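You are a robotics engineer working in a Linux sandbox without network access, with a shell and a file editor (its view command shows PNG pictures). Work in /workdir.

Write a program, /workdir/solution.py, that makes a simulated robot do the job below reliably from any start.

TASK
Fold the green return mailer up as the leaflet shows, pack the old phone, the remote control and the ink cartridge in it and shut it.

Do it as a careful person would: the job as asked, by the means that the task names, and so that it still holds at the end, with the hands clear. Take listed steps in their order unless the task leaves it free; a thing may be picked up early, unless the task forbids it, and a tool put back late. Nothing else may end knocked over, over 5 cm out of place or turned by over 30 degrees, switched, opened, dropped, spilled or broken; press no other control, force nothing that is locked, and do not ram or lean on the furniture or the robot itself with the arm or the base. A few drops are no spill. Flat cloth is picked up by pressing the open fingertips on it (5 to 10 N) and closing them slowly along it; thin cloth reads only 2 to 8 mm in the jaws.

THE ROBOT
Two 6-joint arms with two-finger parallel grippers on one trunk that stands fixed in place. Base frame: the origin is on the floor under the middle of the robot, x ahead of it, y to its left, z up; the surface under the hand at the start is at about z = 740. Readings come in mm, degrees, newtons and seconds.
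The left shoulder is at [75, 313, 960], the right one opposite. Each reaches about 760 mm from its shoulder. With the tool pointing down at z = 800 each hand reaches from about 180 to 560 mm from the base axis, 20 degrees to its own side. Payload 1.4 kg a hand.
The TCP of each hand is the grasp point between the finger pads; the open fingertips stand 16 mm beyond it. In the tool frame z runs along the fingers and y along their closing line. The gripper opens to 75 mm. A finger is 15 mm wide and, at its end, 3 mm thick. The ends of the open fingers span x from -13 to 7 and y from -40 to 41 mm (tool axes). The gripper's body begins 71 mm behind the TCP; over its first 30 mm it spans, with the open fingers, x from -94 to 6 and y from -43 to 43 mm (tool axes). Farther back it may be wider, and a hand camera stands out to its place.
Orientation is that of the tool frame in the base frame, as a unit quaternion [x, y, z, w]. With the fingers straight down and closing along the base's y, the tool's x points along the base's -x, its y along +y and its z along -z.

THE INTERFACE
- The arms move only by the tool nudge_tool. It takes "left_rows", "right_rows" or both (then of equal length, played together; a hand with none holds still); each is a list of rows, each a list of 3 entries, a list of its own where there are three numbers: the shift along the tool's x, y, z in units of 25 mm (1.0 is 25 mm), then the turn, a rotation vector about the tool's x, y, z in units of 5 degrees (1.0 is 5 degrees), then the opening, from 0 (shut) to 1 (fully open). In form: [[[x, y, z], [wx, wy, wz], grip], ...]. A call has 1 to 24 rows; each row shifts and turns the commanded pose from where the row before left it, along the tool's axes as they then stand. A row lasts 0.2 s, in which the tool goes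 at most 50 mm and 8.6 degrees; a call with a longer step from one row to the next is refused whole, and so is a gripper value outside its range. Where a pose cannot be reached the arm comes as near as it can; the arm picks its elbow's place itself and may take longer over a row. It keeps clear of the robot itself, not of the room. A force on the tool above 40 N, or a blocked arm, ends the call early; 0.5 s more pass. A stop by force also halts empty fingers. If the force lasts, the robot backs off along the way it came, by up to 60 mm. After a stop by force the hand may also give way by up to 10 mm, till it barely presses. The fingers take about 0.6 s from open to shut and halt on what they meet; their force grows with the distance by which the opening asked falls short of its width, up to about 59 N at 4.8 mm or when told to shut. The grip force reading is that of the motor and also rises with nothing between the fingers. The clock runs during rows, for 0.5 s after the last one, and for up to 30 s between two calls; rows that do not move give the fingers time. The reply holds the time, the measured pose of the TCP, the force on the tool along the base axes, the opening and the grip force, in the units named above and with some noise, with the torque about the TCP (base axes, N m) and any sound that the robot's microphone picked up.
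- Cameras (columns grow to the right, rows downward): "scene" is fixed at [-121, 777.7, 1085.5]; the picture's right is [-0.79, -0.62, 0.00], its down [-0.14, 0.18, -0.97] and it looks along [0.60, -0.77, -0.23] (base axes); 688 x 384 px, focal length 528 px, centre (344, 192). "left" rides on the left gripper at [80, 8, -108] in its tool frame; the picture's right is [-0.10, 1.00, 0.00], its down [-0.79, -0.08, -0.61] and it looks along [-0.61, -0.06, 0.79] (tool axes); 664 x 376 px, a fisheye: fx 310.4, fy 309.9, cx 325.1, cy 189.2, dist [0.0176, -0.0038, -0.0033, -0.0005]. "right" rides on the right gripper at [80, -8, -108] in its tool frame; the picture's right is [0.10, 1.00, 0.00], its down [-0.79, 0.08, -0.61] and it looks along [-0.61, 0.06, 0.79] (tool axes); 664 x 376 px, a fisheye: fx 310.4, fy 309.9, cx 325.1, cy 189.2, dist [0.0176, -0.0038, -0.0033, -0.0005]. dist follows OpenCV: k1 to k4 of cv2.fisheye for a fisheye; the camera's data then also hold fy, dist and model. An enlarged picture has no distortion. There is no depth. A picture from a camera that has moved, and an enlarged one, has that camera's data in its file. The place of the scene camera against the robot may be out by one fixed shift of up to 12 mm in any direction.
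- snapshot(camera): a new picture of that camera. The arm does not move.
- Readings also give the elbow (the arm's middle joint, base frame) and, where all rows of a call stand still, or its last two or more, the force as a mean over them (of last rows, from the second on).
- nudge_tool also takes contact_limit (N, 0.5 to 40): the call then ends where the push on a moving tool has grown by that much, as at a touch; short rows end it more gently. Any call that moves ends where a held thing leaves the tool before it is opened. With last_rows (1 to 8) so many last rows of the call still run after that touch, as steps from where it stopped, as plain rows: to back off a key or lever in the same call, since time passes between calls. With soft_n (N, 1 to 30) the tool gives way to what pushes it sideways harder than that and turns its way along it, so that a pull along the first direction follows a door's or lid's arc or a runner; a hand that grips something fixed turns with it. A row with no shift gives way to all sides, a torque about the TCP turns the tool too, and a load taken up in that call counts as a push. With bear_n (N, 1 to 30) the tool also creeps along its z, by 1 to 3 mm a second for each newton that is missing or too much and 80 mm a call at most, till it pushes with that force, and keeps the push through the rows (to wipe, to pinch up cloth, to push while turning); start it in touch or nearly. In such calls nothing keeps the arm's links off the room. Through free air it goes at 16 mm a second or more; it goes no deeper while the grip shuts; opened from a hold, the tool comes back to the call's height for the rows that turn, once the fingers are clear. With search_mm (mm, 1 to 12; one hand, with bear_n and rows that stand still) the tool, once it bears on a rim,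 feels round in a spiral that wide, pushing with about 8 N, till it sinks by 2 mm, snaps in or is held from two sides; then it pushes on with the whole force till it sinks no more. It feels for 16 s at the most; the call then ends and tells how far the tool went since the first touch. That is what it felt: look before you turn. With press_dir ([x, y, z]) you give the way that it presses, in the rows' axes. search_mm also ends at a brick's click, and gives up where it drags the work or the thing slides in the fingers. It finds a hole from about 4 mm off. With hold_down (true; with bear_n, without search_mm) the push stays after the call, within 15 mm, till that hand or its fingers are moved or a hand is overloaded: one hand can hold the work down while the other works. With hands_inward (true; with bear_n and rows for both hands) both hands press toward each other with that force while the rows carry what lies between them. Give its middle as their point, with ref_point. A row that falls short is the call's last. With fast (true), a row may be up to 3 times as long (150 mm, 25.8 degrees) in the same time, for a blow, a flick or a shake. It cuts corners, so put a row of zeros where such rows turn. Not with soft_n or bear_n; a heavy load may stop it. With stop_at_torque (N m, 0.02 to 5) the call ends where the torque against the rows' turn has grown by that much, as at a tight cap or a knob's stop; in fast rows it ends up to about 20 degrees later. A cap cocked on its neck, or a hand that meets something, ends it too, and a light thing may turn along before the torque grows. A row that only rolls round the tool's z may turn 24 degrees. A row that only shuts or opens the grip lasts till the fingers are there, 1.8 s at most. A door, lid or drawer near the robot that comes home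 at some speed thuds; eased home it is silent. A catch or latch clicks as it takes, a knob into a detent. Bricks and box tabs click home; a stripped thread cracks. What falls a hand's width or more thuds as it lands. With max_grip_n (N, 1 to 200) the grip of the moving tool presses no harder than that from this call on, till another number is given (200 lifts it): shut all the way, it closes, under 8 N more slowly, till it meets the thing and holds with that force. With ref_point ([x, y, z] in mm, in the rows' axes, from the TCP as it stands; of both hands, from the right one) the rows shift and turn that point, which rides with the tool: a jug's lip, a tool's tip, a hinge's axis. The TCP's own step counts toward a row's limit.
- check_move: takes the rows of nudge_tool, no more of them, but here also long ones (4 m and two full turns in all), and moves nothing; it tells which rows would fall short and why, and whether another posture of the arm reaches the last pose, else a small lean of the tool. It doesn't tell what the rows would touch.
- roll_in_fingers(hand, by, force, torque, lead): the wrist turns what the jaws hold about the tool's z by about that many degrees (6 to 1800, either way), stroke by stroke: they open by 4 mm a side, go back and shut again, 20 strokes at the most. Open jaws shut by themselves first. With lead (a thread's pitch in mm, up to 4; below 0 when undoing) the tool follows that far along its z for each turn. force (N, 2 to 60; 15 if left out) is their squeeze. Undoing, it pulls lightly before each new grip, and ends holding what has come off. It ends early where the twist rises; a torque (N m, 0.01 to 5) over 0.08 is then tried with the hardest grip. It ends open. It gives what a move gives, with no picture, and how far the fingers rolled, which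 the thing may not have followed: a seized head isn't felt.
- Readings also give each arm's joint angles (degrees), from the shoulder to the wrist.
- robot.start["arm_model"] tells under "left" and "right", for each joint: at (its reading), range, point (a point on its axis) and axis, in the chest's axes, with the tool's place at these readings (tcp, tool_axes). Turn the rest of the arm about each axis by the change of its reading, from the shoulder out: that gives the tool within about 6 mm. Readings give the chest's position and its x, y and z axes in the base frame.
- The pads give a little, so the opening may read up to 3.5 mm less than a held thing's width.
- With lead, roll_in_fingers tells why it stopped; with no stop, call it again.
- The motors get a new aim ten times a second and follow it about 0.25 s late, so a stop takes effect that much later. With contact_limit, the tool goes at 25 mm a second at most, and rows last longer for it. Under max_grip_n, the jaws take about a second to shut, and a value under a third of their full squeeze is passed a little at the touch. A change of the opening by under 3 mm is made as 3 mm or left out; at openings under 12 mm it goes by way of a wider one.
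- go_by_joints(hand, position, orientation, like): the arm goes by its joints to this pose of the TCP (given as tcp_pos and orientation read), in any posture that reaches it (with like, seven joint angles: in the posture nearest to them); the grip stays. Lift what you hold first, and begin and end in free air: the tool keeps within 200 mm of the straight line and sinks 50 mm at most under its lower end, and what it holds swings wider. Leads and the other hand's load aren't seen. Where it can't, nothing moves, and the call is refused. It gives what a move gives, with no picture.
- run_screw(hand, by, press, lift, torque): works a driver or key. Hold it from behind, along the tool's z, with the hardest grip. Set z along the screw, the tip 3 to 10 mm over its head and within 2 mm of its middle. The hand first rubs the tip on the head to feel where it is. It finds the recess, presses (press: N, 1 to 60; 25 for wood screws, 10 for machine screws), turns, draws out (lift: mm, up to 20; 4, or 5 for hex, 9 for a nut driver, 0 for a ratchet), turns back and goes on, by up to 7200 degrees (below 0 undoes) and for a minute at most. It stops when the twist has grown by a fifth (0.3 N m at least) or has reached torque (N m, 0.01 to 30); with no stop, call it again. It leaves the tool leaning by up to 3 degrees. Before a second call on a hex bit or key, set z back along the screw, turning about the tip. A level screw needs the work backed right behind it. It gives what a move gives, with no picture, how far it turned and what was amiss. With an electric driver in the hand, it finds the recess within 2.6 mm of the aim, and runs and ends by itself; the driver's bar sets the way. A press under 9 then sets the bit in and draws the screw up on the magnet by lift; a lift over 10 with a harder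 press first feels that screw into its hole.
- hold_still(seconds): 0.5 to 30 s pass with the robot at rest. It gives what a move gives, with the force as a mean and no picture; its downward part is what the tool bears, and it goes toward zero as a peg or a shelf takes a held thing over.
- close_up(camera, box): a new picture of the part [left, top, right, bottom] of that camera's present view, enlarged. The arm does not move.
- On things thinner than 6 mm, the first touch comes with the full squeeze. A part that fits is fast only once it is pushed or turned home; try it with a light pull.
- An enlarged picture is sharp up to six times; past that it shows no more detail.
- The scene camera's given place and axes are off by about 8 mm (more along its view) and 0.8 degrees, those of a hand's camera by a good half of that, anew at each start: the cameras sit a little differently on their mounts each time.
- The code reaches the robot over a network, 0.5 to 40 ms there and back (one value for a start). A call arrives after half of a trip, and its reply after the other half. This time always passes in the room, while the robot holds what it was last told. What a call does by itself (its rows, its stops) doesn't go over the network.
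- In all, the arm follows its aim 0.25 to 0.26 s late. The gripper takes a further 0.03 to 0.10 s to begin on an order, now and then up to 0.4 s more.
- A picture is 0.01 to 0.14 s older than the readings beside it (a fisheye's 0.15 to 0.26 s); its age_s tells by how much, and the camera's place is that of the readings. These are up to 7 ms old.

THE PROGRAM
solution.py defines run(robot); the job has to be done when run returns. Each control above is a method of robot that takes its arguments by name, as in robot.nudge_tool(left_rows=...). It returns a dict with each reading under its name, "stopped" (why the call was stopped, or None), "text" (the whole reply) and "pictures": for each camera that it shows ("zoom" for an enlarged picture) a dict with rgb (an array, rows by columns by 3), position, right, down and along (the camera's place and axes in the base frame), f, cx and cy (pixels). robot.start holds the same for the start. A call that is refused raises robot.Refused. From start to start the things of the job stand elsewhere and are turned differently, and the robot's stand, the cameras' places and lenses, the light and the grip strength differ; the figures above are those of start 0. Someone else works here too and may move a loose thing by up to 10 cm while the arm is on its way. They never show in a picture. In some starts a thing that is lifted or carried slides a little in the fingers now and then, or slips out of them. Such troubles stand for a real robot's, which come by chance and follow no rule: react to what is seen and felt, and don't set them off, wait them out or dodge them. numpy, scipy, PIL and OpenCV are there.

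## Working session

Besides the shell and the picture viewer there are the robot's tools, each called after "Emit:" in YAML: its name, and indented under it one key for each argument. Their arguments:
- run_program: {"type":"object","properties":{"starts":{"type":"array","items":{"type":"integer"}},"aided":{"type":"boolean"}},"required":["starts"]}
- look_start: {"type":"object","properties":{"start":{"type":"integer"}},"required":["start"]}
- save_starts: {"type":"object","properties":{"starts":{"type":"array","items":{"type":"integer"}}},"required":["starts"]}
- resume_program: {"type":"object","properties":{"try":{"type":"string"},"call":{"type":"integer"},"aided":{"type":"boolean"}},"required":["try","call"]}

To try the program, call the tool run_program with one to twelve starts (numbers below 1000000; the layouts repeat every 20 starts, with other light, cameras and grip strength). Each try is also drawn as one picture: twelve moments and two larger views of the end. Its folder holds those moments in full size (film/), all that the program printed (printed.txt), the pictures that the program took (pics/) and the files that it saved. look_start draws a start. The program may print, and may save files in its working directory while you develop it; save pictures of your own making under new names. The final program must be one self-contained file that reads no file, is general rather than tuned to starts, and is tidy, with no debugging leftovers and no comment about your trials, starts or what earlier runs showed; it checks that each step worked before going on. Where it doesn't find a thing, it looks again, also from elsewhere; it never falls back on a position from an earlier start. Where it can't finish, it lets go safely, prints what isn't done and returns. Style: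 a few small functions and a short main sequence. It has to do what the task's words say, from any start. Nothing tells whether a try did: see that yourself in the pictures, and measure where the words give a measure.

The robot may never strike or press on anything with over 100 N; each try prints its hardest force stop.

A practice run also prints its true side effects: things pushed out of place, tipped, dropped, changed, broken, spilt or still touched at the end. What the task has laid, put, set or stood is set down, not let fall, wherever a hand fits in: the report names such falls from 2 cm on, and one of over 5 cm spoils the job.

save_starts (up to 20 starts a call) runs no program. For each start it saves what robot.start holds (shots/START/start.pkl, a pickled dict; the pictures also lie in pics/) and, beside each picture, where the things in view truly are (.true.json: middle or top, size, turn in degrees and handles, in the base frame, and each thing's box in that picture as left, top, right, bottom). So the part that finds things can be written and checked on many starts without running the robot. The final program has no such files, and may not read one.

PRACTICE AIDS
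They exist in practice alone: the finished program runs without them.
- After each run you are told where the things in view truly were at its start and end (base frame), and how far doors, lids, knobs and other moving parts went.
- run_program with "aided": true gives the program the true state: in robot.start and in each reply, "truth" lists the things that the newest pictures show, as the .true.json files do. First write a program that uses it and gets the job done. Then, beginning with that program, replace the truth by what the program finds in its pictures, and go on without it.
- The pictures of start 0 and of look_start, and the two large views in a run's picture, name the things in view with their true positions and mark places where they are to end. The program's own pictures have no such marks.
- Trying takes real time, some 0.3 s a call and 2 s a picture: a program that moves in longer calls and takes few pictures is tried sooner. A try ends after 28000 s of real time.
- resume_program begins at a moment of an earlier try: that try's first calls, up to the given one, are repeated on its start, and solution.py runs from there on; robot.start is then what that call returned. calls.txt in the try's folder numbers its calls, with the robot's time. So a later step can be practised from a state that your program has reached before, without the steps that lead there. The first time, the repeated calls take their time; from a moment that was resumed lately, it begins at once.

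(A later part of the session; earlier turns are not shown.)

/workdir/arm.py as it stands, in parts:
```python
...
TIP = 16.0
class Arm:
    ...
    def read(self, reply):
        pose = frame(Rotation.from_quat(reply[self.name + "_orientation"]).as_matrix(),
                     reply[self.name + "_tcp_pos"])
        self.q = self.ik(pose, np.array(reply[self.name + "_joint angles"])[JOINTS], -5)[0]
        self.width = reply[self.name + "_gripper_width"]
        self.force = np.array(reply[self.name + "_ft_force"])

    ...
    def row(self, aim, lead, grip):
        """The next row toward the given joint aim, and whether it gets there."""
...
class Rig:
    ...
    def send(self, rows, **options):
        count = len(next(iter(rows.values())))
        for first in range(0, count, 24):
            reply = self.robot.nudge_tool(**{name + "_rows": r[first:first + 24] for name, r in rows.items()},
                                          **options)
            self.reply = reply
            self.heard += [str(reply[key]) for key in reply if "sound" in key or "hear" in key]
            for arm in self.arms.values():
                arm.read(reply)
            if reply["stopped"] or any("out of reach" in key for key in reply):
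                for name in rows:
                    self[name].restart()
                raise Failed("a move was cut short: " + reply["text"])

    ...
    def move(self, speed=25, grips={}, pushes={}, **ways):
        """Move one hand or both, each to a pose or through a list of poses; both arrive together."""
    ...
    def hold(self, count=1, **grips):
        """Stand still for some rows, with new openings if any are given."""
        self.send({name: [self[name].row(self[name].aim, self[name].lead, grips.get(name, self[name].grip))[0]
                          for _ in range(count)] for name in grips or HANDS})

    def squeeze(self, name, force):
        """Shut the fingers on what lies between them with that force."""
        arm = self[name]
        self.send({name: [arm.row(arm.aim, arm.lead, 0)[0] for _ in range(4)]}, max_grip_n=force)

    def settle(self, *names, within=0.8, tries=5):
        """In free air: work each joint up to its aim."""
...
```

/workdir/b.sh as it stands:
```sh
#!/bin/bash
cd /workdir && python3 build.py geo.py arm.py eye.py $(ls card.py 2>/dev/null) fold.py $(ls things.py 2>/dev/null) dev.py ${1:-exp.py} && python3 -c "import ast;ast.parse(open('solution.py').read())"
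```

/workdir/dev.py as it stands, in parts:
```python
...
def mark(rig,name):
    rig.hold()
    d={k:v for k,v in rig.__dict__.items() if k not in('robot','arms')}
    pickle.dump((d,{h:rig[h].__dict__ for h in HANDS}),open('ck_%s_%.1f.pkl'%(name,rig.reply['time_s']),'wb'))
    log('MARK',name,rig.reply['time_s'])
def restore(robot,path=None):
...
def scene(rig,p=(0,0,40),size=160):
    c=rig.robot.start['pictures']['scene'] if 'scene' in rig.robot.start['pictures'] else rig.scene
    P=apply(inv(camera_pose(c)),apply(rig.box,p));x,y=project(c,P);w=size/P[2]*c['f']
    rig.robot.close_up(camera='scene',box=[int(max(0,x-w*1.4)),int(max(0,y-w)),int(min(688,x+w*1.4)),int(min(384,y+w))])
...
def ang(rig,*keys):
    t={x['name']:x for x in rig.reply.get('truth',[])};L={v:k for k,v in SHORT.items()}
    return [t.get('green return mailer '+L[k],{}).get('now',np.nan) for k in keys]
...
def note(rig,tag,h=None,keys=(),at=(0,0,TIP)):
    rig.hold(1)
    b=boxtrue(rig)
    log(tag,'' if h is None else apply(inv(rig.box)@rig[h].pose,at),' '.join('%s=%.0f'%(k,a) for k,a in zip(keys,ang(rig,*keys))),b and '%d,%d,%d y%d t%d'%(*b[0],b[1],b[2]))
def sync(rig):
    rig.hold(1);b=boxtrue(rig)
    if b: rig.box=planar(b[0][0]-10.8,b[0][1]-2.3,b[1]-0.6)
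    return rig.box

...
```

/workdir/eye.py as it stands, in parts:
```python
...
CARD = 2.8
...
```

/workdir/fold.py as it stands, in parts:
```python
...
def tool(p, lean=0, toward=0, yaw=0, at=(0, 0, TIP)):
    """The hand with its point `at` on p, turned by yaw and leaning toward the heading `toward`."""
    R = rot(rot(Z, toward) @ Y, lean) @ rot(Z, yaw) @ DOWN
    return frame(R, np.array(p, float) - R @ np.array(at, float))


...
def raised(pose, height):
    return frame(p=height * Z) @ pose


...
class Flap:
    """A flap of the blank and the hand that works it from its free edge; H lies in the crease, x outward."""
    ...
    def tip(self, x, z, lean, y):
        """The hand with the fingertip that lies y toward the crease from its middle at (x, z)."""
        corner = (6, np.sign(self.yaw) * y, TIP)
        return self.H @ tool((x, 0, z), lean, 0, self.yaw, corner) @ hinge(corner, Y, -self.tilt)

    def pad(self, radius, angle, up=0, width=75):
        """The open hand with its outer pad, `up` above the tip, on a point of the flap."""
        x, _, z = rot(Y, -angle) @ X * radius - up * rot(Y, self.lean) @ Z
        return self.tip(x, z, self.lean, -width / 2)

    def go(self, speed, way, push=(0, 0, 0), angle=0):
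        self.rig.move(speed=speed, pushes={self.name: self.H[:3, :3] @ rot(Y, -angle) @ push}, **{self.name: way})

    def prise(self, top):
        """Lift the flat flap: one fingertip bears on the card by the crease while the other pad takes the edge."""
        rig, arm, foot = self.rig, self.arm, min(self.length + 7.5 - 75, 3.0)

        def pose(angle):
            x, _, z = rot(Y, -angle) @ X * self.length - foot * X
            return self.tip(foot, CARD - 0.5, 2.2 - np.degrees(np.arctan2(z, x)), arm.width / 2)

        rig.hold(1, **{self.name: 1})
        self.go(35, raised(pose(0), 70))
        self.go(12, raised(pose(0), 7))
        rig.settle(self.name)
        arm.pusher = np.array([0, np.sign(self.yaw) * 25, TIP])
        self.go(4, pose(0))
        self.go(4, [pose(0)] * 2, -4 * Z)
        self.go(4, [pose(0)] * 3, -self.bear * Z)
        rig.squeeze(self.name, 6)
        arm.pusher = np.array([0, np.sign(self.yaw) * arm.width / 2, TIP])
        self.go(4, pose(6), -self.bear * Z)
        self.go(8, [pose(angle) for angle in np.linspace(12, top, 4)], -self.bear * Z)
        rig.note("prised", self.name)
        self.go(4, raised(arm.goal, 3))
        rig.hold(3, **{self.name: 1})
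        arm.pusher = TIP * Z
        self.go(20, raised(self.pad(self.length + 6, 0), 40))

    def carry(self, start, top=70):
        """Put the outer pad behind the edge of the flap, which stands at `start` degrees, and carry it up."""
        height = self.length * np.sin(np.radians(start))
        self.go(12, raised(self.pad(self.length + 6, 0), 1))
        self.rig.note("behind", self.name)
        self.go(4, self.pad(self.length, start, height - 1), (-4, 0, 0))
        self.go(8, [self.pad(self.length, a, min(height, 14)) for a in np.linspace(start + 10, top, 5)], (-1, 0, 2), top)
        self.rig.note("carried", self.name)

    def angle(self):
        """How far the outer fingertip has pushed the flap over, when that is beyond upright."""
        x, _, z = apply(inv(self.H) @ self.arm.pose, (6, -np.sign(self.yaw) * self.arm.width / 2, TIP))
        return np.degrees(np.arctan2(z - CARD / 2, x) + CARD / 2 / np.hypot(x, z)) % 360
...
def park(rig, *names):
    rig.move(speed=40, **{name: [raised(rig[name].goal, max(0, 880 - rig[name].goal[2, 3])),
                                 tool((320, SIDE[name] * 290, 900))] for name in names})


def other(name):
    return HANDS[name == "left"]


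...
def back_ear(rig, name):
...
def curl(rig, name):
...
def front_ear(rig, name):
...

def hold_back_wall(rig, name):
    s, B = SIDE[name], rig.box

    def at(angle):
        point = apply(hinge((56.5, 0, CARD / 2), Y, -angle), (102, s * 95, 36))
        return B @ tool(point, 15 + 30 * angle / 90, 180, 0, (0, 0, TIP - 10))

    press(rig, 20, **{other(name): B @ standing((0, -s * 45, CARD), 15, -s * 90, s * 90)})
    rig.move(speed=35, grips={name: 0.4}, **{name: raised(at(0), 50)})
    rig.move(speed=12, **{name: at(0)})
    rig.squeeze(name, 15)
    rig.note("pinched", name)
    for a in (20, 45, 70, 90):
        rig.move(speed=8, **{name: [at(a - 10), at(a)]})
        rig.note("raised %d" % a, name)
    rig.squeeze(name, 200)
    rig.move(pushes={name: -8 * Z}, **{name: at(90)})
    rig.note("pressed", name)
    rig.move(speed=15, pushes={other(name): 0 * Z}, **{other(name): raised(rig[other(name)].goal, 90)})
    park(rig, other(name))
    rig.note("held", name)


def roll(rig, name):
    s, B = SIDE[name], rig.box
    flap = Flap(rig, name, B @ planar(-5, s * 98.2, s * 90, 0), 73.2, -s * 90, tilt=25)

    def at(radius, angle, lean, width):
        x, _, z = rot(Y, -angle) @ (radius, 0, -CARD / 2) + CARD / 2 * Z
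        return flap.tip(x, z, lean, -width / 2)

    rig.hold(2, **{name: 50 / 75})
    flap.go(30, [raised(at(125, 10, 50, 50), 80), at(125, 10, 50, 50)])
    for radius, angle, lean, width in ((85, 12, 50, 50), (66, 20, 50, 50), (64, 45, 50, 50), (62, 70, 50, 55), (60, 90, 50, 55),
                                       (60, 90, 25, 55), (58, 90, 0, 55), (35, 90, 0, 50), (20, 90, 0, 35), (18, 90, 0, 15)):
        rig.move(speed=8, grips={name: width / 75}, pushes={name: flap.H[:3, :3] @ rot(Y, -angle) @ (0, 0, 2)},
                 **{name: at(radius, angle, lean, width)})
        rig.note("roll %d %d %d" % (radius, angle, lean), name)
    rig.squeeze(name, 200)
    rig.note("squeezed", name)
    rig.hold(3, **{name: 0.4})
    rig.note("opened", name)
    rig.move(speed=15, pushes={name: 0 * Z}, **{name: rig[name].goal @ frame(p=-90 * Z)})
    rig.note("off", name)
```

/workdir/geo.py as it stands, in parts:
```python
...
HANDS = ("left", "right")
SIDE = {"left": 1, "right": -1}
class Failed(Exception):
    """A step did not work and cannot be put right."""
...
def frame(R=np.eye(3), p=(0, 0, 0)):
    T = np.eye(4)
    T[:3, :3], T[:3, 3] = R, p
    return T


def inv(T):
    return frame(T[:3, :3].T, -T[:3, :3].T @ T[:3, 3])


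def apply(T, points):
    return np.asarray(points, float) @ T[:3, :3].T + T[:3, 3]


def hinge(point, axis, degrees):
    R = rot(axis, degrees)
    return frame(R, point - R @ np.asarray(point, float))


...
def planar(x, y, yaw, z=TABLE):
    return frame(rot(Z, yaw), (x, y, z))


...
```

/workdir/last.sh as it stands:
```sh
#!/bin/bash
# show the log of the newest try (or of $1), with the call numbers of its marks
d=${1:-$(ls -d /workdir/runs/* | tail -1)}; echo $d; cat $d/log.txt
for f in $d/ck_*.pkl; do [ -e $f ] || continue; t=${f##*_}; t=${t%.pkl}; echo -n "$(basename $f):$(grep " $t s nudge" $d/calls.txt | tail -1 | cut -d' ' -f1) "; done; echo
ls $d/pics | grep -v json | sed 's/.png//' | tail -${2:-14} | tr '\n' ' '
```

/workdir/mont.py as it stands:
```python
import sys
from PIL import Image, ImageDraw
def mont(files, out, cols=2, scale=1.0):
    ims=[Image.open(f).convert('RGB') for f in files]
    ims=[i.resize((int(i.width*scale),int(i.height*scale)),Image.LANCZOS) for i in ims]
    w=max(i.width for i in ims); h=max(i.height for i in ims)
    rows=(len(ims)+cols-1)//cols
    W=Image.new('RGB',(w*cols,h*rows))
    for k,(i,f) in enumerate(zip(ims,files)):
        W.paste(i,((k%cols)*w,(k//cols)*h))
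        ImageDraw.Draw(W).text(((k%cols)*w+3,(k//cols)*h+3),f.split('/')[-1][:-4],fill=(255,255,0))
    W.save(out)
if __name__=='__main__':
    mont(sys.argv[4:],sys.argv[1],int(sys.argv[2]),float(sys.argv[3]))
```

```bash
cd /workdir && ./last.sh
```

```text
/workdir/runs/040_start5
restored /workdir/runs/037_start5/ck_F_180.5.pkl 0.6999999999999318
prised L[ 84 103   8] off[-3 -5 -9] w24 lbe=3 [348,18,742 y2 t0]
behind L[ 86 118  11] off[-1  2  2] w75 lbe=1 [348,20,741 y2 t0]
carried L[89 62 53] off[  1 -12   7] w75 lbe=3
over 0
back ear [348,20,742 y2 t0]
prised R[  84 -102    7] off[ -4   7 -10] w19 [348,13,742 y2 t0]
behind R[  84 -119    8] off[-3 -2 -1] w75 [348,13,741 y1 t0]
carried R[ 85 -75  47] off[-2 -0  1] w75 rbe=77
over 2 rbe=154
over -1 rbe=156
back ear rbe=92 [347,14,742 y1 t0]
pinched L[-47 126  46] off[1 1 4] w2 F=90 lfe=21 [346,14,742 y2 t0]
over L[-41  66  46] off[ 2 -1  4] w2 lfe=150 [347,14,741 y2 t0]
front ear F=83 lfe=90 [346,14,742 y1 t0]
pinched R[ -46 -127   43] off[ 2 -2  1] w2 F=90 rfe=20 [345,14,742 y1 t0]
over R[-40 -63  43] off[3 4 1] w2 rfe=149
front ear F=83 rfe=89 [345,14,741 y1 t0]
MARK fe 390.0
prised L[  6 206  26] off[-0  4  5] w61 li=40 [345,15,742 y1 t0]
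behind L[  5 220   9] off[-1  2  1] w75 li=16 [345,14,741 y1 t0]
carried L[  6 171  62] off[-0 -1  4] w75 lo=5 lt=13 li=44
curled lo=22 lt=1 [344,13,742 y1 t0]
MARK curl 451.3
pinched R[103 -93  24] off[-2  2 -2] w3 rbe=91 [344,13,741 y1 t0]
raised 20 R[ 96 -95  32] off[ 5  0 -9] w3 B=7 [343,13,741 y0 t0]
raised 45 R[  76 -102   42] off[ 7 -7 -8] w3 B=16 [335,10,743 y-4 t1]
raised 70 R[  56 -107   47] off[ 10 -11  -1] w3 B=26 [328,9,743 y-8 t1]
raised 90 R[  43 -106   46] off[ 13 -10   6] w4 B=34 [325,10,741 y-9 t0]
pressed R[  41 -105   44] off[12 -9  4] w2 rbe=89
FAILED ['left hand out of reach, approached as far as the arm can: row 5 (row 5: the arm would meet the other arm; short by 9.0 mm and 1.0 degrees)'] [('hold_back_wall', 'rig.move(speed=15, pushes={other(name): 0 * Z}, **'), ('move', 'self.play(paths, grips, pushes)')]
ck_curl_451.3.pkl:294 ck_fe_390.0.pkl:251 ls: cannot access '/workdir/runs/040_start5/pics': No such file or directory
```

```bash
cd /workdir
python3 - <<'E'
s=open('fold.py').read()
s=s.replace("rig, arm, foot = self.rig, self.arm, min(self.length + 7.5 - 75, 3.0)","rig, arm, foot = self.rig, self.arm, 3.0")
s=s.replace("        rig.hold(1, **{self.name: 1})\n        self.go(35, raised(pose(0), 70))","        rig.hold(3, **{self.name: min(1, (self.length + 4) / 75)})\n        self.go(35, raised(pose(0), 70))")
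s=s.replace("arm.pusher = np.array([0, np.sign(self.yaw) * 25, TIP])","arm.pusher = np.array([0, np.sign(self.yaw) * arm.width / 3, TIP])")
a=s.index('def hold_back_wall(');b=s.index('def roll(')
s=s[:a]+'''def raise_back_wall(rig, name, start, end):
    """Take the back wall, which stands at `start` degrees, by the ear on the hand's side and turn it up."""
    s, B, arm = SIDE[name], rig.box, rig[name]

    def turned(angle):
        return B @ hinge((56.5, 0, CARD / 2), Y, -angle)

    grasp = tool((88 + start / 5, s * 95.5, 22), end - 47, 0, 0)
    rig.move(speed=35, grips={name: 0.4}, **{name: turned(start) @ grasp @ frame(p=-60 * Z)})
    rig.move(speed=12, **{name: turned(start) @ grasp})
    rig.squeeze(name, 200)
    rig.note("pinched", name)
    arm.pusher = apply(inv(grasp), (56.5, s * 95, 0))
    if start:
        let_go(rig, other(name))
    rig.move(speed=8, pushes={name: -3 * Z}, **{name: turned(start + 3) @ grasp})
    rig.move(speed=8, pushes={name: -5 * Z}, **{name: [turned(a) @ grasp for a in np.linspace(start + 8, end, 6)]})
    rig.note("raised", name)


def let_go(rig, name):
    """Open a pinch a little and draw the fingers back along their length."""
    rig.move(pushes={name: 0 * Z}, grips={name: 0.3}, **{name: [rig[name].goal] * 3})
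    rig[name].pusher = TIP * Z
    rig.move(speed=20, **{name: rig[name].goal @ frame(p=-50 * Z)})
    park(rig, name)


'''+s[b:]
open('fold.py','w').write(s)
E
cat > exp.py <<'E'
def trial(robot):
    rig=restore(robot)
    for h in HANDS: sync(rig);back_ear(rig,h)
    for h in HANDS: sync(rig);front_ear(rig,h)
    mark(rig,'fe');sync(rig);curl(rig,'left');mark(rig,'curl')
    sync(rig);raise_back_wall(rig,'left',0,47);raise_back_wall(rig,'right',47,90);mark(rig,'held');scene(rig,(0,0,70))
    sync(rig);roll(rig,'left');mark(rig,'rolled');scene(rig,(0,0,70))
E
./b.sh
```

```text
(no output)
```

Emit:
resume_program:
  try: "037_start5"
  call: 125
  aided: true

```text
start 5: the program ran to its end; ended at 516 s after 223 calls; force stops 0; side effects: return box right front ear is still touched; picture: runs/041_start5/film.png
truly, at the start (base frame, mm): green return mailer middle [303.0, 58.0, 741.0], turned -92.0 degrees; old phone middle [527.0, -242.0, 748.0], turned -64.0 degrees; green return mailer inside top [307.0, 57.0, 743.0], turned -92.0 degrees; remote control middle [517.0, 308.0, 748.0], turned -3.0 degrees; ink cartridge middle [599.0, 212.0, 748.0], turned -90.0 degrees; green return mailer right wall top middle [297.0, -117.0, 741.0], turned to 0.0 degrees (shut 90.0, open 0.0); green return mailer right outer wall middle [298.0, -77.0, 741.0], turned to -0.0 degrees (shut 90.0, open 0.0); green return mailer right inner wall middle [295.0, -156.0, 741.0], turned to 0.0 degrees (shut 90.0, open 0.0); green return mailer right back ear middle [390.0, -66.0, 741.0], turned to 0.0 degrees (shut 90.0, open 0.0); green return mailer right front ear middle [207.0, -59.0, 741.0], turned to -0.0 degrees (shut 90.0, open 0.0); green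 return mailer right lid wing middle [483.0, -63.0, 741.0], turned to 0.0 degrees (shut 90.0, open 0.0); green return mailer back wall middle [397.0, 54.0, 741.0], turned to -0.0 degrees (shut 90.0, open 0.0); green return mailer front wall middle [211.0, 61.0, 741.0], turned to -0.0 degrees (shut 90.0, open 0.0); green return mailer lid middle [488.0, 51.0, 741.0], turned to -0.0 degrees (shut 90.0, open 0.0); green return mailer left inner wall middle [311.0, 271.0, 741.0], turned to 0.0 degrees (shut 90.0, open 0.0); green return mailer left back ear middle [399.0, 174.0, 741.0], turned to 0.0 degrees (shut 90.0, open 0.0)
truly, at the end (base frame, mm): green return mailer middle [326.0, 37.0, 743.0], turned -94.0 degrees; old phone middle [527.0, -242.0, 748.0], turned -64.0 degrees; green return mailer inside top [330.0, 37.0, 744.0], turned -94.0 degrees; remote control middle [517.0, 308.0, 748.0], turned -3.0 degrees; ink cartridge middle [599.0, 212.0, 748.0], turned -90.0 degrees; green return mailer right outer wall middle [317.0, -98.0, 743.0], turned to 0.0 degrees (shut 90.0, open 0.0); green return mailer right back ear middle [408.0, -89.0, 751.0], turned to 0.3 degrees (shut 90.0, open 0.0); green return mailer right front ear middle [284.0, -57.0, 782.0], turned to 85.0 degrees (shut 90.0, open 0.0); green return mailer right wall top middle [314.0, -137.0, 743.0], turned to 0.3 degrees (shut 90.0, open 0.0); green return mailer left front ear middle [297.0, 142.0, 782.0], turned to 72.7 degrees (shut 90.0, open 0.0); green return mailer right inner wall middle [311.0, -177.0, 743.0], turned to -0.1 degrees (shut 90.0, open 0.0); green return mailer front wall middle [266.0, 41.0, 780.0], turned to 81.6 degrees (shut 90.0, open 0.0); green return mailer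 back wall middle [418.0, 31.0, 751.0], turned to 16.7 degrees (shut 90.0, open 0.0); green return mailer left outer wall middle [336.0, 172.0, 743.0], turned to 0.0 degrees (shut 90.0, open 0.0); green return mailer right lid wing middle [497.0, -90.0, 775.0], turned to 0.3 degrees (shut 90.0, open 0.0); green return mailer left wall top middle [339.0, 211.0, 743.0], turned to 0.0 degrees (shut 90.0, open 0.0)
truly, parts that move: green return mailer right wall top turns from 90 (shut) to 0 (open) degrees: 0 at the start, 0 to 0.5 on the way, 0.3 at the end; green return mailer right outer wall turns from 90 (shut) to 0 (open) degrees: -0 at the start, -0.1 to 0.4 on the way, 0 at the end; green return mailer right inner wall turns from 90 (shut) to 0 (open) degrees: 0 at the start, -0.1 to 0 on the way, -0.1 at the end; green return mailer right back ear turns from 90 (shut) to 0 (open) degrees: 0 at the start, 0 to 0.4 on the way, 0.3 at the end; green return mailer right front ear turns from 90 (shut) to 0 (open) degrees: -0 at the start, -1 to 150.3 on the way, 85 at the end; green return mailer right lid wing turns from 90 (shut) to 0 (open) degrees: 0 at the start, 0 to 0.3 on the way, 0.3 at the end; green return mailer back wall turns from 90 (shut) to 0 (open) degrees: -0 at the start, -0 to 45.6 on the way, 16.7 at the end; green return mailer front wall turns from 90 (shut) to 0 (open) degrees: -0 at the start, -0 to 90.6 on the way, 81.6 at the end
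```

```bash
cd /workdir && ./last.sh
```

```text
/workdir/runs/041_start5
restored /workdir/runs/037_start5/ck_F_180.5.pkl 0.6999999999999318
prised L[ 85 116  17] off[-2 -1  1] w47 lbe=35 [349,14,742 y1 t0]
behind L[ 89 118   9] off[1 1 0] w75 lbe=13 [348,13,741 y1 t0]
carried L[90 68 52] off[ 2 -6  6] w75 lbe=79
over 3 lbe=149
over 1 lbe=151
back ear lbe=89 [348,13,742 y1 t0]
prised R[  86 -106    2] off[-1  1 -8] w0 [348,9,742 y1 t0]
behind R[  86 -118    8] off[-2 -2 -1] w75 [346,21,741 y2 t0]
carried R[ 89 -61  50] off[ 1 13  3] w75
over -5
back ear [346,23,742 y1 t0]
pinched L[-47 127  46] off[1 2 4] w2 F=90 lfe=21 [345,24,742 y2 t0]
over L[-42  65  46] off[ 1 -2  4] w2 lfe=150 [345,24,741 y2 t0]
front ear F=83 lfe=89
pinched R[ -47 -126   42] off[ 1 -1  0] w2 F=91 rfe=20 [343,23,742 y1 t0]
over R[-41 -62  43] off[2 5 1] w2 rfe=150
front ear F=83 rfe=89 [343,24,741 y1 t0]
MARK fe 393.9
prised L[  8 192   3] off[  2  -9 -17] w0 [343,35,742 y1 t0]
behind L[  6 219  11] off[0 1 4] w75 [343,35,741 y1 t0]
carried L[  6 162  63] off[ -0 -10   4] w75
curled
MARK curl 455.2
pinched L[87 95 25] off[-1 -1  3] w2 [343,35,742 y1 t0]
raised L[56 96 39] off[-7  1  1] w2 B=46 [341,35,741 y1 t0]
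pinched R[ 71 -98  44] off[ 1 -2 -1] w0
raised R[  16 -109   21] off[-19 -13 -20] w0 B=17 rfe=86 [327,36,743 y-4 t2]
MARK held 481.9
roll 85 12 50 L[  1 163  48] off[ 0 -4  9] w50 [327,36,743 y-4 t1]
roll 66 20 50 L[  2 143  53] off[ 1 -3  9] w50
roll 64 45 50 L[ -2 126  75] off[-3 -4  8] w50
roll 62 70 50 L[ -2 101  91] off[-2 -4  8] w55
roll 60 90 50 L[-4 80 91] off[-4 -3  6] w55
roll 60 90 25 L[ 0 69 83] off[ 0 -6  7] w55
roll 58 90 0 L[ 3 60 68] off[  3 -11   6] w55
roll 35 90 0 L[ 4 62 44] off[  4 -12   5] w50 lfe=86 [327,36,742 y-4 t1]
roll 20 90 0 L[ 4 70 29] off[  3 -11   5] w35 lfe=77 [327,36,742 y-4 t0]
roll 18 90 0 L[ 3 80 26] off[  3 -11   4] w15 lfe=73
squeezed L[ 3 80 26] off[  3 -11   4] w0 [327,36,742 y-4 t1]
opened L[ 3 80 26] off[  3 -11   4] w30 lfe=66 [326,37,742 y-4 t0]
off L[-37  92 106] off[ 1 -0  2] w30 lfe=73 [326,37,743 y-4 t1]
MARK rolled 515.9
ck_curl_455.2.pkl:297 ck_fe_393.9.pkl:254 ck_held_481.9.pkl:316 ck_rolled_515.9.pkl:347 
364_zoom 396_zoom 
```

```bash
cd /workdir
python3 - <<'E'
s=open('fold.py').read()
a=s.index('    def prise(');b=s.index('    def carry(')
s=s[:a]+'''    def prise(self, top):
        """Lift the flat flap: one fingertip bears on the card by the crease while the other pad takes the edge."""
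        rig, arm, name = self.rig, self.arm, self.name
        opening = min(75, self.length + 4)
        foot = self.length + 7 - opening

        def bear(angles, force, share):
            arm.pusher = np.array([6, np.sign(self.yaw) * share * arm.width / 2, TIP])
            self.go(8, [self.tip(foot, CARD - 0.5, 2.8 - a, arm.width / 2) for a in angles], -force * Z)

        def seen(tag):
            p = apply(inv(self.H) @ arm.pose, [(6, -np.sign(self.yaw) * k * arm.width / 2, TIP) for k in (1, -1)])
            self.out += " %s[%.0f,%.1f %.0f,%.1f]" % (tag, *p[:, [0, 2]].ravel())

        self.out = ""
        rig.hold(3, **{name: opening / 75})
        above = self.tip(foot, CARD, 2.8, opening / 2)
        self.go(35, raised(above, 70))
        self.go(12, raised(above, 6))
        rig.settle(name)
        bear([0, 0, 0], 4, 0)
        bear([0, 0, 0], self.bear, 0)
        seen("down")
        rig.squeeze(name, 6, (self.length - foot - 12) / 75)
        bear([0, 0, 0], self.bear, 0.6)
        seen("shut")
        bear([2, 4, 6], self.bear, 1)
        seen("6")
        bear(np.linspace(10, top, 6), self.bear, 1)
        held = arm.width > self.length - foot - 10
        rig.note("prised" + self.out, name)
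        self.go(4, raised(arm.goal, 3))
        rig.hold(3, **{name: 1})
        arm.pusher = TIP * Z
        self.go(20, raised(self.pad(self.length + 6, 0), 40))
        return held

'''+s[b:]
open('fold.py','w').write(s)
s=open('arm.py').read()
s=s.replace("def squeeze(self, name, force):","def squeeze(self, name, force, grip=0):").replace("arm.row(arm.aim, arm.lead, 0)[0] for _ in range(4)]}, max_grip_n","arm.row(arm.aim, arm.lead, grip)[0] for _ in range(4)]}, max_grip_n")
open('arm.py','w').write(s)
E
cat > exp.py <<'E'
def trial(robot):
    rig=restore(robot)
    for h in HANDS: sync(rig);back_ear(rig,h)
    for h in HANDS: sync(rig);front_ear(rig,h)
    mark(rig,'fe');sync(rig);curl(rig,'left');mark(rig,'curl')
    if min(ang(rig,'li'))<30: return
    sync(rig);raise_back_wall(rig,'left',0,47);raise_back_wall(rig,'right',47,90);mark(rig,'held');scene(rig,(0,0,70))
    sync(rig);roll(rig,'left');mark(rig,'rolled');scene(rig,(0,0,70))
E
./b.sh
```

```text
(no output)
```

Emit:
resume_program:
  try: "037_start5"
  call: 125
  aided: true

```text
start 5: the program ran to its end; ended at 522 s after 225 calls; force stops 0; side effects: return box right back ear is still touched; return box lid is still touched; return box left inner is still touched; picture: runs/042_start5/film.png
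truly, at the start (base frame, mm): green return mailer middle [303.0, 58.0, 741.0], turned -92.0 degrees; old phone middle [527.0, -242.0, 748.0], turned -64.0 degrees; green return mailer inside top [307.0, 57.0, 743.0], turned -92.0 degrees; remote control middle [517.0, 308.0, 748.0], turned -3.0 degrees; ink cartridge middle [599.0, 212.0, 748.0], turned -90.0 degrees; green return mailer right wall top middle [297.0, -117.0, 741.0], turned to 0.0 degrees (shut 90.0, open 0.0); green return mailer right outer wall middle [298.0, -77.0, 741.0], turned to -0.0 degrees (shut 90.0, open 0.0); green return mailer right inner wall middle [295.0, -156.0, 741.0], turned to 0.0 degrees (shut 90.0, open 0.0); green return mailer right back ear middle [390.0, -66.0, 741.0], turned to 0.0 degrees (shut 90.0, open 0.0); green return mailer right front ear middle [207.0, -59.0, 741.0], turned to -0.0 degrees (shut 90.0, open 0.0); green return mailer right lid wing middle [483.0, -63.0, 741.0], turned to 0.0 degrees (shut 90.0, open 0.0); green return mailer back wall middle [397.0, 54.0, 741.0], turned to -0.0 degrees (shut 90.0, open 0.0); green return mailer front wall middle [211.0, 61.0, 741.0], turned to -0.0 degrees (shut 90.0, open 0.0); green return mailer lid middle [488.0, 51.0, 741.0], turned to -0.0 degrees (shut 90.0, open 0.0); green return mailer left inner wall middle [311.0, 271.0, 741.0], turned to 0.0 degrees (shut 90.0, open 0.0); green return mailer left back ear middle [399.0, 174.0, 741.0], turned to 0.0 degrees (shut 90.0, open 0.0)
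truly, at the end (base frame, mm): green return mailer middle [315.0, 21.0, 754.0], turned -74.0 degrees; old phone middle [527.0, -242.0, 748.0], turned -64.0 degrees; green return mailer inside top [319.0, 22.0, 756.0], turned -74.0 degrees; remote control middle [517.0, 308.0, 748.0], turned -3.0 degrees; ink cartridge middle [599.0, 212.0, 748.0], turned -90.0 degrees; green return mailer left wall top middle [286.0, 123.0, 843.0], turned to 0.8 degrees (shut 90.0, open 0.0); green return mailer left inner wall middle [289.0, 114.0, 881.0], turned to 22.9 degrees (shut 90.0, open 0.0); green return mailer right back ear middle [372.0, -58.0, 778.0], turned to 107.0 degrees (shut 90.0, open 0.0); green return mailer left outer wall middle [287.0, 119.0, 804.0], turned to 75.6 degrees (shut 90.0, open 0.0); green return mailer left back ear middle [320.0, 116.0, 802.0], turned to 88.8 degrees (shut 90.0, open 0.0); green return mailer left front ear middle [255.0, 97.0, 805.0], turned to 87.6 degrees (shut 90.0, open 0.0); green return mailer left lid wing middle [346.0, 130.0, 895.0], turned to -0.3 degrees (shut 90.0, open 0.0); green return mailer right lid wing middle [409.0, -87.0, 866.0], turned to -0.3 degrees (shut 90.0, open 0.0); green return mailer right front ear middle [308.0, -85.0, 780.0], turned to 88.9 degrees (shut 90.0, open 0.0); green return mailer right outer wall middle [353.0, -108.0, 742.0], turned to 7.5 degrees (shut 90.0, open 0.0); green return mailer back wall middle [371.0, 32.0, 791.0], turned to 90.1 degrees (shut 90.0, open 0.0)
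truly, parts that move: green return mailer right wall top turns from 90 (shut) to 0 (open) degrees: 0 at the start, 0 to 0.4 on the way, 0.3 at the end; green return mailer right outer wall turns from 90 (shut) to 0 (open) degrees: -0 at the start, -0.1 to 7.5 on the way, 7.5 at the end; green return mailer right inner wall turns from 90 (shut) to 0 (open) degrees: 0 at the start, 0 to 0 on the way, -0 at the end; green return mailer right back ear turns from 90 (shut) to 0 (open) degrees: 0 at the start, 0 to 144.9 on the way, 107 at the end; green return mailer right front ear turns from 90 (shut) to 0 (open) degrees: -0 at the start, -1 to 150.2 on the way, 88.9 at the end; green return mailer right lid wing turns from 90 (shut) to 0 (open) degrees: 0 at the start, -0.3 to 0.4 on the way, -0.3 at the end; green return mailer back wall turns from 90 (shut) to 0 (open) degrees: -0 at the start, -0 to 90.1 on the way, 90.1 at the end; green return mailer front wall turns from 90 (shut) to 0 (open) degrees: -0 at the start, -0 to 90.5 on the way, 82.3 at the end
```

```bash
cd /workdir && ./last.sh
```

```text
/workdir/runs/042_start5
restored /workdir/runs/037_start5/ck_F_180.5.pkl 0.6999999999999318
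prised down[62,-2.5 6,-0.3] shut[54,-1.5 10,-0.2] 6[53,4.4 10,1.1] L[ 82 119  17] off[-5  3  2] w44 lbe=34 [349,15,742 y1 t0]
behind L[ 88 117  10] off[0 0 1] w75 lbe=13 [349,14,741 y1 t0]
carried L[88 69 52] off[ 0 -5  6] w75 lbe=78
over 3 lbe=148
over 1 lbe=151
back ear lbe=89 [348,13,742 y1 t0]
prised down[59,-3.2 4,-0.6] shut[52,-1.3 12,-0.5] 6[52,3.7 11,0.7] R[  84 -118   11] off[-3 -3 -3] w35 [348,10,742 y1 t0]
behind R[  85 -119    9] off[-3 -3 -0] w75 rbe=3 [348,18,741 y1 t0]
carried R[ 86 -89  41] off[ -1 -14  -6] w75 rbe=41
over 1 rbe=144
back ear rbe=84 [348,18,742 y1 t0]
pinched L[-47 125  46] off[1 0 4] w2 F=90 lfe=20 [347,20,742 y1 t0]
over L[-41  69  46] off[1 2 4] w2 lfe=150
front ear F=83 lfe=89 [347,19,742 y1 t0]
pinched R[ -47 -126   42] off[ 1 -1  0] w2 F=90 rfe=21 [345,19,742 y0 t0]
over R[-42 -62  42] off[1 5 0] w2 rfe=150 [345,19,741 y0 t0]
front ear F=83 rfe=89 [345,19,742 y0 t0]
MARK fe 397.2
prised down[81,-2.0 6,1.6] shut[76,-1.6 13,0.8] 6[76,5.6 13,1.5] L[  6 209  23] off[0 2 3] w64 li=37 [345,22,742 y0 t0]
behind L[  6 220  10] off[-0  1  2] w75 li=14 [345,19,741 y0 t0]
carried L[  6 173  63] off[-0  0  5] w75 lo=3 lt=14 li=44
curled lo=19 lt=1 li=46 [345,18,741 y0 t0]
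MARK curl 459.3
pinched L[87 95 22] off[-1 -1  0] w2 [344,19,742 y0 t0]
raised L[50 99 39] off[-13   3   1] w2 B=44 lbe=91 [328,23,741 y-2 t0]
pinched R[ 70 -95  44] off[ 1  0 -2] w2 Lid=-2 rbe=88 [329,22,741 y-2 t0]
raised R[ 39 -89  53] off[ 3  6 10] w2 B=89 rbe=91 [334,21,742 y2 t0]
MARK held 486.8
roll 85 12 50 L[ -1 163  46] off[-1 -4  8] w50 lbe=89 lo=16 [334,21,742 y1 t0]
roll 66 20 50 L[ -0 144  51] off[-1 -2  7] w50 rbe=94 lo=26 [333,18,741 y4 t0]
roll 64 45 50 L[ -3 129  69] off[-4 -1  3] w50 lo=43 lt=-1 li=38 [332,17,742 y4 t0]
roll 62 70 50 L[ -3 105  84] off[-3  0  2] w53 lo=66 lt=-5 li=20
roll 60 90 50 L[-2 82 89] off[-2 -2  5] w53 lo=88 li=-6 [332,17,741 y4 t0]
roll 60 90 25 L[-2 78 77] off[-3  2  2] w53 lo=83 lt=-1 li=11 [332,17,742 y4 t0]
roll 58 90 0 L[ 1 65 67] off[ 1 -7  5] w53 rbe=95 lo=90 lt=2 li=28 [335,13,742 y4 t0]
roll 35 90 0 L[ 3 68 55] off[ 2 -7 16] w52 lo=89 lt=0 li=46 [335,13,741 y4 t0]
roll 20 90 0 L[ 4 71 54] off[  3 -11  30] w51 lt=-4 li=51
roll 18 90 0 L[  2 103  44] off[ 1 11 22] w51 lo=60 lt=15 li=63
squeezed L[  2 105  42] off[ 1 13 20] w50 lo=58 li=65 [336,13,741 y4 t0]
opened L[  2 106  42] off[ 1 13 20] w50
off L[-36 101 101] off[ 1  8 -3] w33 rbe=107 lo=76 lt=1 li=23 ro=8 [315,21,754 y16 t7]
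MARK rolled 521.8
ck_curl_459.3.pkl:299 ck_fe_397.2.pkl:256 ck_held_486.8.pkl:318 ck_rolled_521.8.pkl:349 
367_zoom 399_zoom 
```

```bash
cd /workdir
python3 - <<'E'
s=open('fold.py').read()
a=s.index('def roll(')
s=s[:a]+'''def roll(rig, name):
    s, B = SIDE[name], rig.box
    flap = Flap(rig, name, B @ planar(-5, s * 98.2, s * 90, 0), 73.2, -s * 90, tilt=25)

    rig.hold(3, **{name: 62 / 75})
    flap.go(30, [flap.tip(135, 150, 50, 31), flap.tip(135, 58, 50, 31)])
    for x, z, lean in ((88, 65, 50), (70, 70, 50), (48, 73, 50), (19, 82, 48), (-18, 85, 39), (-50, 80, 30)):
        flap.go(8, flap.tip(x, z, lean, 31), (-1.5, 0, 0))
        rig.note("in %d" % x, name)
    for z, lean, width in ((50, 12, 55), (45, 0, 48), (33, 0, 38), (23, 0, 22), (20, 0, 12)):
        rig.move(speed=5, grips={name: width / 75}, pushes={name: flap.H[:3, :3] @ (-1, 0, -2)},
                 **{name: flap.tip(1.4, z, lean, -width / 2)})
        rig.note("down %d" % z, name)
    rig.squeeze(name, 200)
    rig.note("squeezed", name)
    rig.hold(3, **{name: 0.3})
    rig.note("opened", name)
    rig.move(speed=15, pushes={name: 0 * Z}, **{name: rig[name].goal @ frame(p=-90 * Z)})
    rig.note("off", name)
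'''
open('fold.py','w').write(s)
E
cat > exp.py <<'E'
def trial(robot):
    rig=restore(robot)
    sync(rig);roll(rig,'left');mark(rig,'rolled');scene(rig,(0,0,70))
    let_go(rig,'right');rig.note('free');park(rig,'left');mark(rig,'free');scene(rig,(0,0,70))
E
./b.sh
```

```text
(no output)
```

Emit:
resume_program:
  try: "042_start5"
  call: 318
  aided: true

```text
start 5: the program ran to its end; ended at 516 s after 24 calls; force stops 0; side effects: return box right back ear is still touched; return box left side is still touched; return box left inner is still touched; return box left dust is still touched; picture: runs/043_start5/film.png
truly, at the start (base frame, mm): green return mailer middle [303.0, 58.0, 741.0], turned -92.0 degrees; old phone middle [527.0, -242.0, 748.0], turned -64.0 degrees; green return mailer inside top [307.0, 57.0, 743.0], turned -92.0 degrees; remote control middle [517.0, 308.0, 748.0], turned -3.0 degrees; ink cartridge middle [599.0, 212.0, 748.0], turned -90.0 degrees; green return mailer right wall top middle [297.0, -117.0, 741.0], turned to 0.0 degrees (shut 90.0, open 0.0); green return mailer right outer wall middle [298.0, -77.0, 741.0], turned to -0.0 degrees (shut 90.0, open 0.0); green return mailer right inner wall middle [295.0, -156.0, 741.0], turned to 0.0 degrees (shut 90.0, open 0.0); green return mailer right back ear middle [390.0, -66.0, 741.0], turned to 0.0 degrees (shut 90.0, open 0.0); green return mailer right front ear middle [207.0, -59.0, 741.0], turned to -0.0 degrees (shut 90.0, open 0.0); green return mailer right lid wing middle [483.0, -63.0, 741.0], turned to 0.0 degrees (shut 90.0, open 0.0); green return mailer back wall middle [397.0, 54.0, 741.0], turned to -0.0 degrees (shut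 90.0, open 0.0); green return mailer front wall middle [211.0, 61.0, 741.0], turned to -0.0 degrees (shut 90.0, open 0.0); green return mailer lid middle [488.0, 51.0, 741.0], turned to -0.0 degrees (shut 90.0, open 0.0); green return mailer left inner wall middle [311.0, 271.0, 741.0], turned to 0.0 degrees (shut 90.0, open 0.0); green return mailer left back ear middle [399.0, 174.0, 741.0], turned to 0.0 degrees (shut 90.0, open 0.0)
truly, at the end (base frame, mm): green return mailer middle [334.0, 18.0, 741.0], turned -87.0 degrees; old phone middle [527.0, -242.0, 748.0], turned -64.0 degrees; green return mailer inside top [338.0, 18.0, 743.0], turned -87.0 degrees; remote control middle [517.0, 308.0, 748.0], turned -3.0 degrees; ink cartridge middle [599.0, 212.0, 748.0], turned -90.0 degrees; green return mailer left inner wall middle [330.0, 108.0, 782.0], turned to 121.6 degrees (shut 90.0, open 0.0); green return mailer left outer wall middle [329.0, 116.0, 778.0], turned to 90.3 degrees (shut 90.0, open 0.0); green return mailer right back ear middle [370.0, -74.0, 777.0], turned to 93.2 degrees (shut 90.0, open 0.0); green return mailer left wall top middle [329.0, 113.0, 817.0], turned to 54.7 degrees (shut 90.0, open 0.0); green return mailer left front ear middle [293.0, 111.0, 780.0], turned to 90.0 degrees (shut 90.0, open 0.0); green return mailer left back ear middle [361.0, 114.0, 777.0], turned to 90.0 degrees (shut 90.0, open 0.0); green return mailer right lid wing middle [399.0, -93.0, 869.0], turned to -0.3 degrees (shut 90.0, open 0.0); green return mailer right front ear middle [303.0, -79.0, 780.0], turned to 88.9 degrees (shut 90.0, open 0.0); green return mailer right outer wall middle [341.0, -117.0, 742.0], turned to 0.1 degrees (shut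 90.0, open 0.0); green return mailer back wall middle [391.0, 21.0, 778.0], turned to 89.7 degrees (shut 90.0, open 0.0); green return mailer left lid wing middle [387.0, 135.0, 869.0], turned to -1.1 degrees (shut 90.0, open 0.0)
truly, parts that move: green return mailer right wall top turns from 90 (shut) to 0 (open) degrees: 0 at the start, 0 to 0.4 on the way, 0.3 at the end; green return mailer right outer wall turns from 90 (shut) to 0 (open) degrees: -0 at the start, -0.1 to 0.4 on the way, 0.1 at the end; green return mailer right inner wall turns from 90 (shut) to 0 (open) degrees: 0 at the start, 0 to 0 on the way, -0 at the end; green return mailer right back ear turns from 90 (shut) to 0 (open) degrees: 0 at the start, 0 to 144.9 on the way, 93.2 at the end; green return mailer right front ear turns from 90 (shut) to 0 (open) degrees: -0 at the start, -1 to 150.2 on the way, 88.9 at the end; green return mailer right lid wing turns from 90 (shut) to 0 (open) degrees: 0 at the start, -0.3 to 0.4 on the way, -0.3 at the end; green return mailer back wall turns from 90 (shut) to 0 (open) degrees: -0 at the start, -0 to 89.7 on the way, 89.7 at the end; green return mailer front wall turns from 90 (shut) to 0 (open) degrees: -0 at the start, -0 to 90.5 on the way, 82.2 at the end
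```

```bash
cd /workdir && ./last.sh; d=$(ls -d runs/* | tail -1); python3 mont.py v/a.png 2 0.7 $d/pics/*zoom.png
```

```text
/workdir/runs/043_start5
restored /workdir/runs/042_start5/ck_held_486.8.pkl 0.6999999999999673
in 88 L[ -6 202  50] off[-7 -5  7] w62 lo=23 li=54
in 70 L[ -5 186  56] off[-5 -4  8] w62 lbe=89 lo=33 lt=4 li=58
in 48 L[ -4 166  57] off[-5 -2  6] w62 lo=44 lt=6 li=69
in 19 L[ -5 136  68] off[-5 -3  7] w62 lo=64 [334,21,741 y1 t0]
in -18 L[ -2 101  77] off[-2 -4  9] w62 lo=85 li=65 [335,21,741 y1 t0]
in -50 L[ 1 74 76] off[-0 -2  9] w62 lo=90 li=74
down 50 L[ 0 73 64] off[-0 -0  6] w55 lt=10 li=95 [334,21,741 y2 t0]
down 45 L[-0 74 53] off[-1 -1  6] w48 li=115 [334,20,741 y2 t0]
down 33 L[-1 79 41] off[-1 -1  5] w38 rbe=93 lt=8 li=133 [334,18,741 y3 t0]
down 23 L[ 1 86 34] off[ 0 -2  9] w22 lbe=90 lt=34 li=128
FAILED ['stopped in row 2 (left hand): the held thing left the tool; the commanded pose is now the measured one'] [('roll', 'rig.move(speed=5, grips={name: width / 75}, pushes'), ('move', 'self.play(paths, grips, pushes)')]
ls: cannot access '/workdir/runs/043_start5/pics': No such file or directory
Traceback (most recent call last):
  File "/workdir/mont.py", line 14, in <module>
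    mont(sys.argv[4:],sys.argv[1],int(sys.argv[2]),float(sys.argv[3]))
    ~~~~^^^^^^^^^^^^^^^^^^^^^^^^^^^^^^^^^^^^^^^^^^^^^^^^^^^^^^^^^^^^^^
  File "/workdir/mont.py", line 4, in mont
    ims=[Image.open(f).convert('RGB') for f in files]
         ~~~~~~~~~~^^^
FileNotFoundError: [Errno 2] No such file or directory: 'runs/043_start5/pics/*zoom.png'
```

View /workdir/v/a.png

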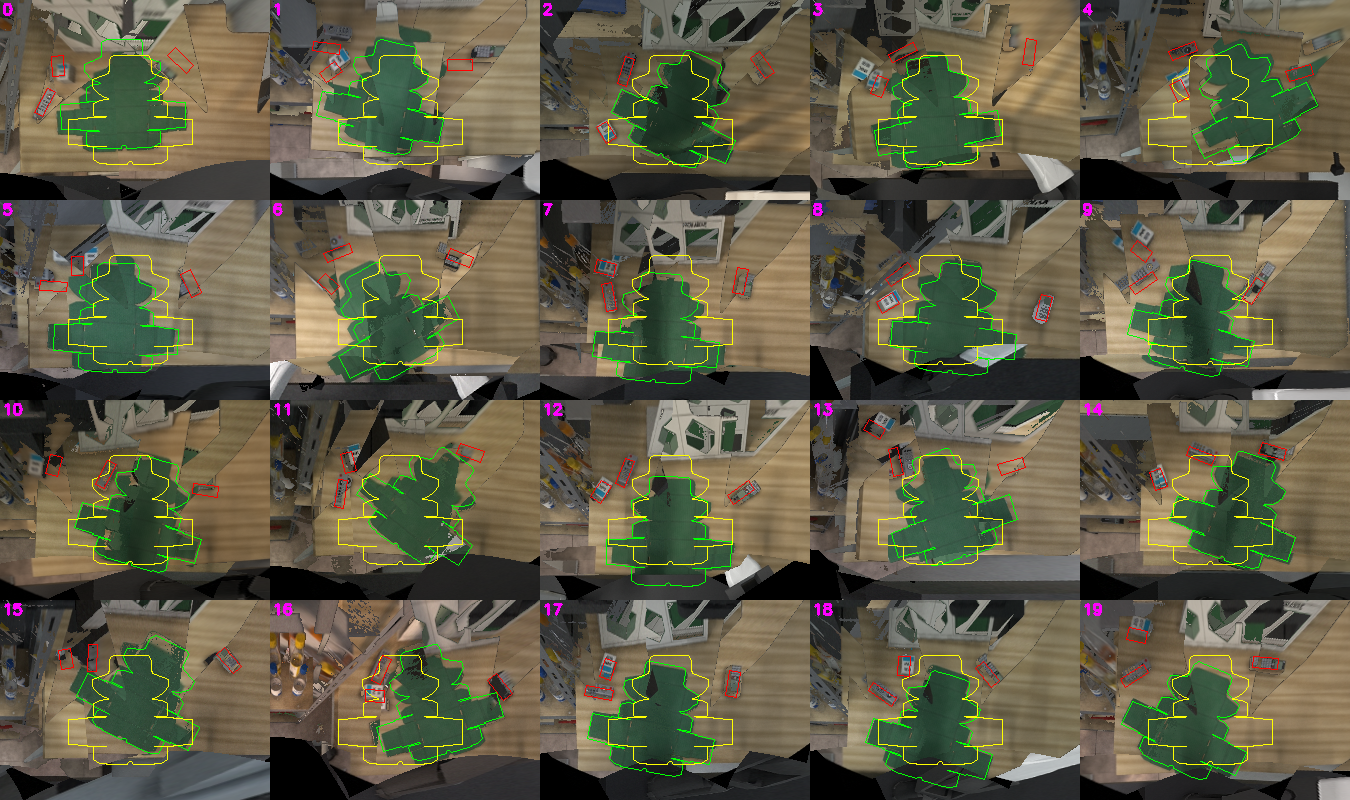

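```bash
cd /workdir && rm v/a.png; python3 - <<'E'
s=open('fold.py').read()
s=s.replace('''((50, 12, 55), (45, 0, 48), (33, 0, 38), (23, 0, 22), (20, 0, 12)):''','''((48, 12, 55), (42, 0, 48), (30, 0, 38), (18, 0, 28)):''')
s=s.replace('''    rig.squeeze(name, 200)
    rig.note("squeezed", name)''','''    rig.move(speed=5, pushes={name: flap.H[:3, :3] @ (-1, 0, -2)}, **{name: flap.tip(1.4, 18, 0, -7)})
    rig.note("centred", name)
    rig.squeeze(name, 200)
    rig.hold(3)
    rig.note("squeezed", name)''')
open('fold.py','w').write(s)
s=open('arm.py').read()
s=s.replace('''                raise Failed("a move was cut short: " + reply["text"])''','''                if "held thing left" in str(reply["stopped"]):
                    return
                raise Failed("a move was cut short: " + reply["text"])''')
open('arm.py','w').write(s)
E
./b.sh
```

```text
(no output)
```

Emit:
resume_program:
  try: "042_start5"
  call: 318
  aided: true

```text
start 5: the program ran to its end; ended at 522 s after 29 calls; force stops 0; side effects: return box right back ear is still touched; return box left inner is still touched; return box lid is still touched; picture: runs/044_start5/film.png
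truly, at the start (base frame, mm): green return mailer middle [303.0, 58.0, 741.0], turned -92.0 degrees; old phone middle [527.0, -242.0, 748.0], turned -64.0 degrees; green return mailer inside top [307.0, 57.0, 743.0], turned -92.0 degrees; remote control middle [517.0, 308.0, 748.0], turned -3.0 degrees; ink cartridge middle [599.0, 212.0, 748.0], turned -90.0 degrees; green return mailer right wall top middle [297.0, -117.0, 741.0], turned to 0.0 degrees (shut 90.0, open 0.0); green return mailer right outer wall middle [298.0, -77.0, 741.0], turned to -0.0 degrees (shut 90.0, open 0.0); green return mailer right inner wall middle [295.0, -156.0, 741.0], turned to 0.0 degrees (shut 90.0, open 0.0); green return mailer right back ear middle [390.0, -66.0, 741.0], turned to 0.0 degrees (shut 90.0, open 0.0); green return mailer right front ear middle [207.0, -59.0, 741.0], turned to -0.0 degrees (shut 90.0, open 0.0); green return mailer right lid wing middle [483.0, -63.0, 741.0], turned to 0.0 degrees (shut 90.0, open 0.0); green return mailer back wall middle [397.0, 54.0, 741.0], turned to -0.0 degrees (shut 90.0, open 0.0); green return mailer front wall middle [211.0, 61.0, 741.0], turned to -0.0 degrees (shut 90.0, open 0.0); green return mailer lid middle [488.0, 51.0, 741.0], turned to -0.0 degrees (shut 90.0, open 0.0); green return mailer left inner wall middle [311.0, 271.0, 741.0], turned to 0.0 degrees (shut 90.0, open 0.0); green return mailer left back ear middle [399.0, 174.0, 741.0], turned to 0.0 degrees (shut 90.0, open 0.0)
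truly, at the end (base frame, mm): green return mailer middle [335.0, 19.0, 741.0], turned -87.0 degrees; old phone middle [527.0, -242.0, 748.0], turned -64.0 degrees; green return mailer inside top [339.0, 19.0, 743.0], turned -87.0 degrees; remote control middle [517.0, 308.0, 748.0], turned -3.0 degrees; ink cartridge middle [599.0, 212.0, 748.0], turned -90.0 degrees; green return mailer left outer wall middle [330.0, 117.0, 778.0], turned to 90.1 degrees (shut 90.0, open 0.0); green return mailer left inner wall middle [331.0, 106.0, 783.0], turned to 119.6 degrees (shut 90.0, open 0.0); green return mailer right back ear middle [370.0, -74.0, 777.0], turned to 92.7 degrees (shut 90.0, open 0.0); green return mailer left front ear middle [294.0, 112.0, 780.0], turned to 89.7 degrees (shut 90.0, open 0.0); green return mailer left back ear middle [362.0, 115.0, 777.0], turned to 89.7 degrees (shut 90.0, open 0.0); green return mailer left wall top middle [330.0, 114.0, 817.0], turned to 52.3 degrees (shut 90.0, open 0.0); green return mailer right lid wing middle [399.0, -93.0, 869.0], turned to -0.3 degrees (shut 90.0, open 0.0); green return mailer right front ear middle [303.0, -78.0, 780.0], turned to 88.9 degrees (shut 90.0, open 0.0); green return mailer right outer wall middle [341.0, -116.0, 742.0], turned to 0.1 degrees (shut 90.0, open 0.0); green return mailer back wall middle [391.0, 21.0, 778.0], turned to 89.6 degrees (shut 90.0, open 0.0); green return mailer right wall top middle [342.0, -156.0, 742.0], turned to 0.3 degrees (shut 90.0, open 0.0)
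truly, parts that move: green return mailer right wall top turns from 90 (shut) to 0 (open) degrees: 0 at the start, 0 to 0.3 on the way, 0.3 at the end; green return mailer right outer wall turns from 90 (shut) to 0 (open) degrees: -0 at the start, -0 to 0.2 on the way, 0.1 at the end; green return mailer right inner wall turns from 90 (shut) to 0 (open) degrees: 0 at the start, 0 to 0 on the way, -0 at the end; green return mailer right back ear turns from 90 (shut) to 0 (open) degrees: 0 at the start, 0 to 93.1 on the way, 92.7 at the end; green return mailer right front ear turns from 90 (shut) to 0 (open) degrees: -0 at the start, -0 to 89 on the way, 88.9 at the end; green return mailer right lid wing turns from 90 (shut) to 0 (open) degrees: 0 at the start, -0.3 to 0 on the way, -0.3 at the end; green return mailer back wall turns from 90 (shut) to 0 (open) degrees: -0 at the start, -0 to 89.7 on the way, 89.6 at the end; green return mailer front wall turns from 90 (shut) to 0 (open) degrees: -0 at the start, -0 to 82.4 on the way, 82.4 at the end
```

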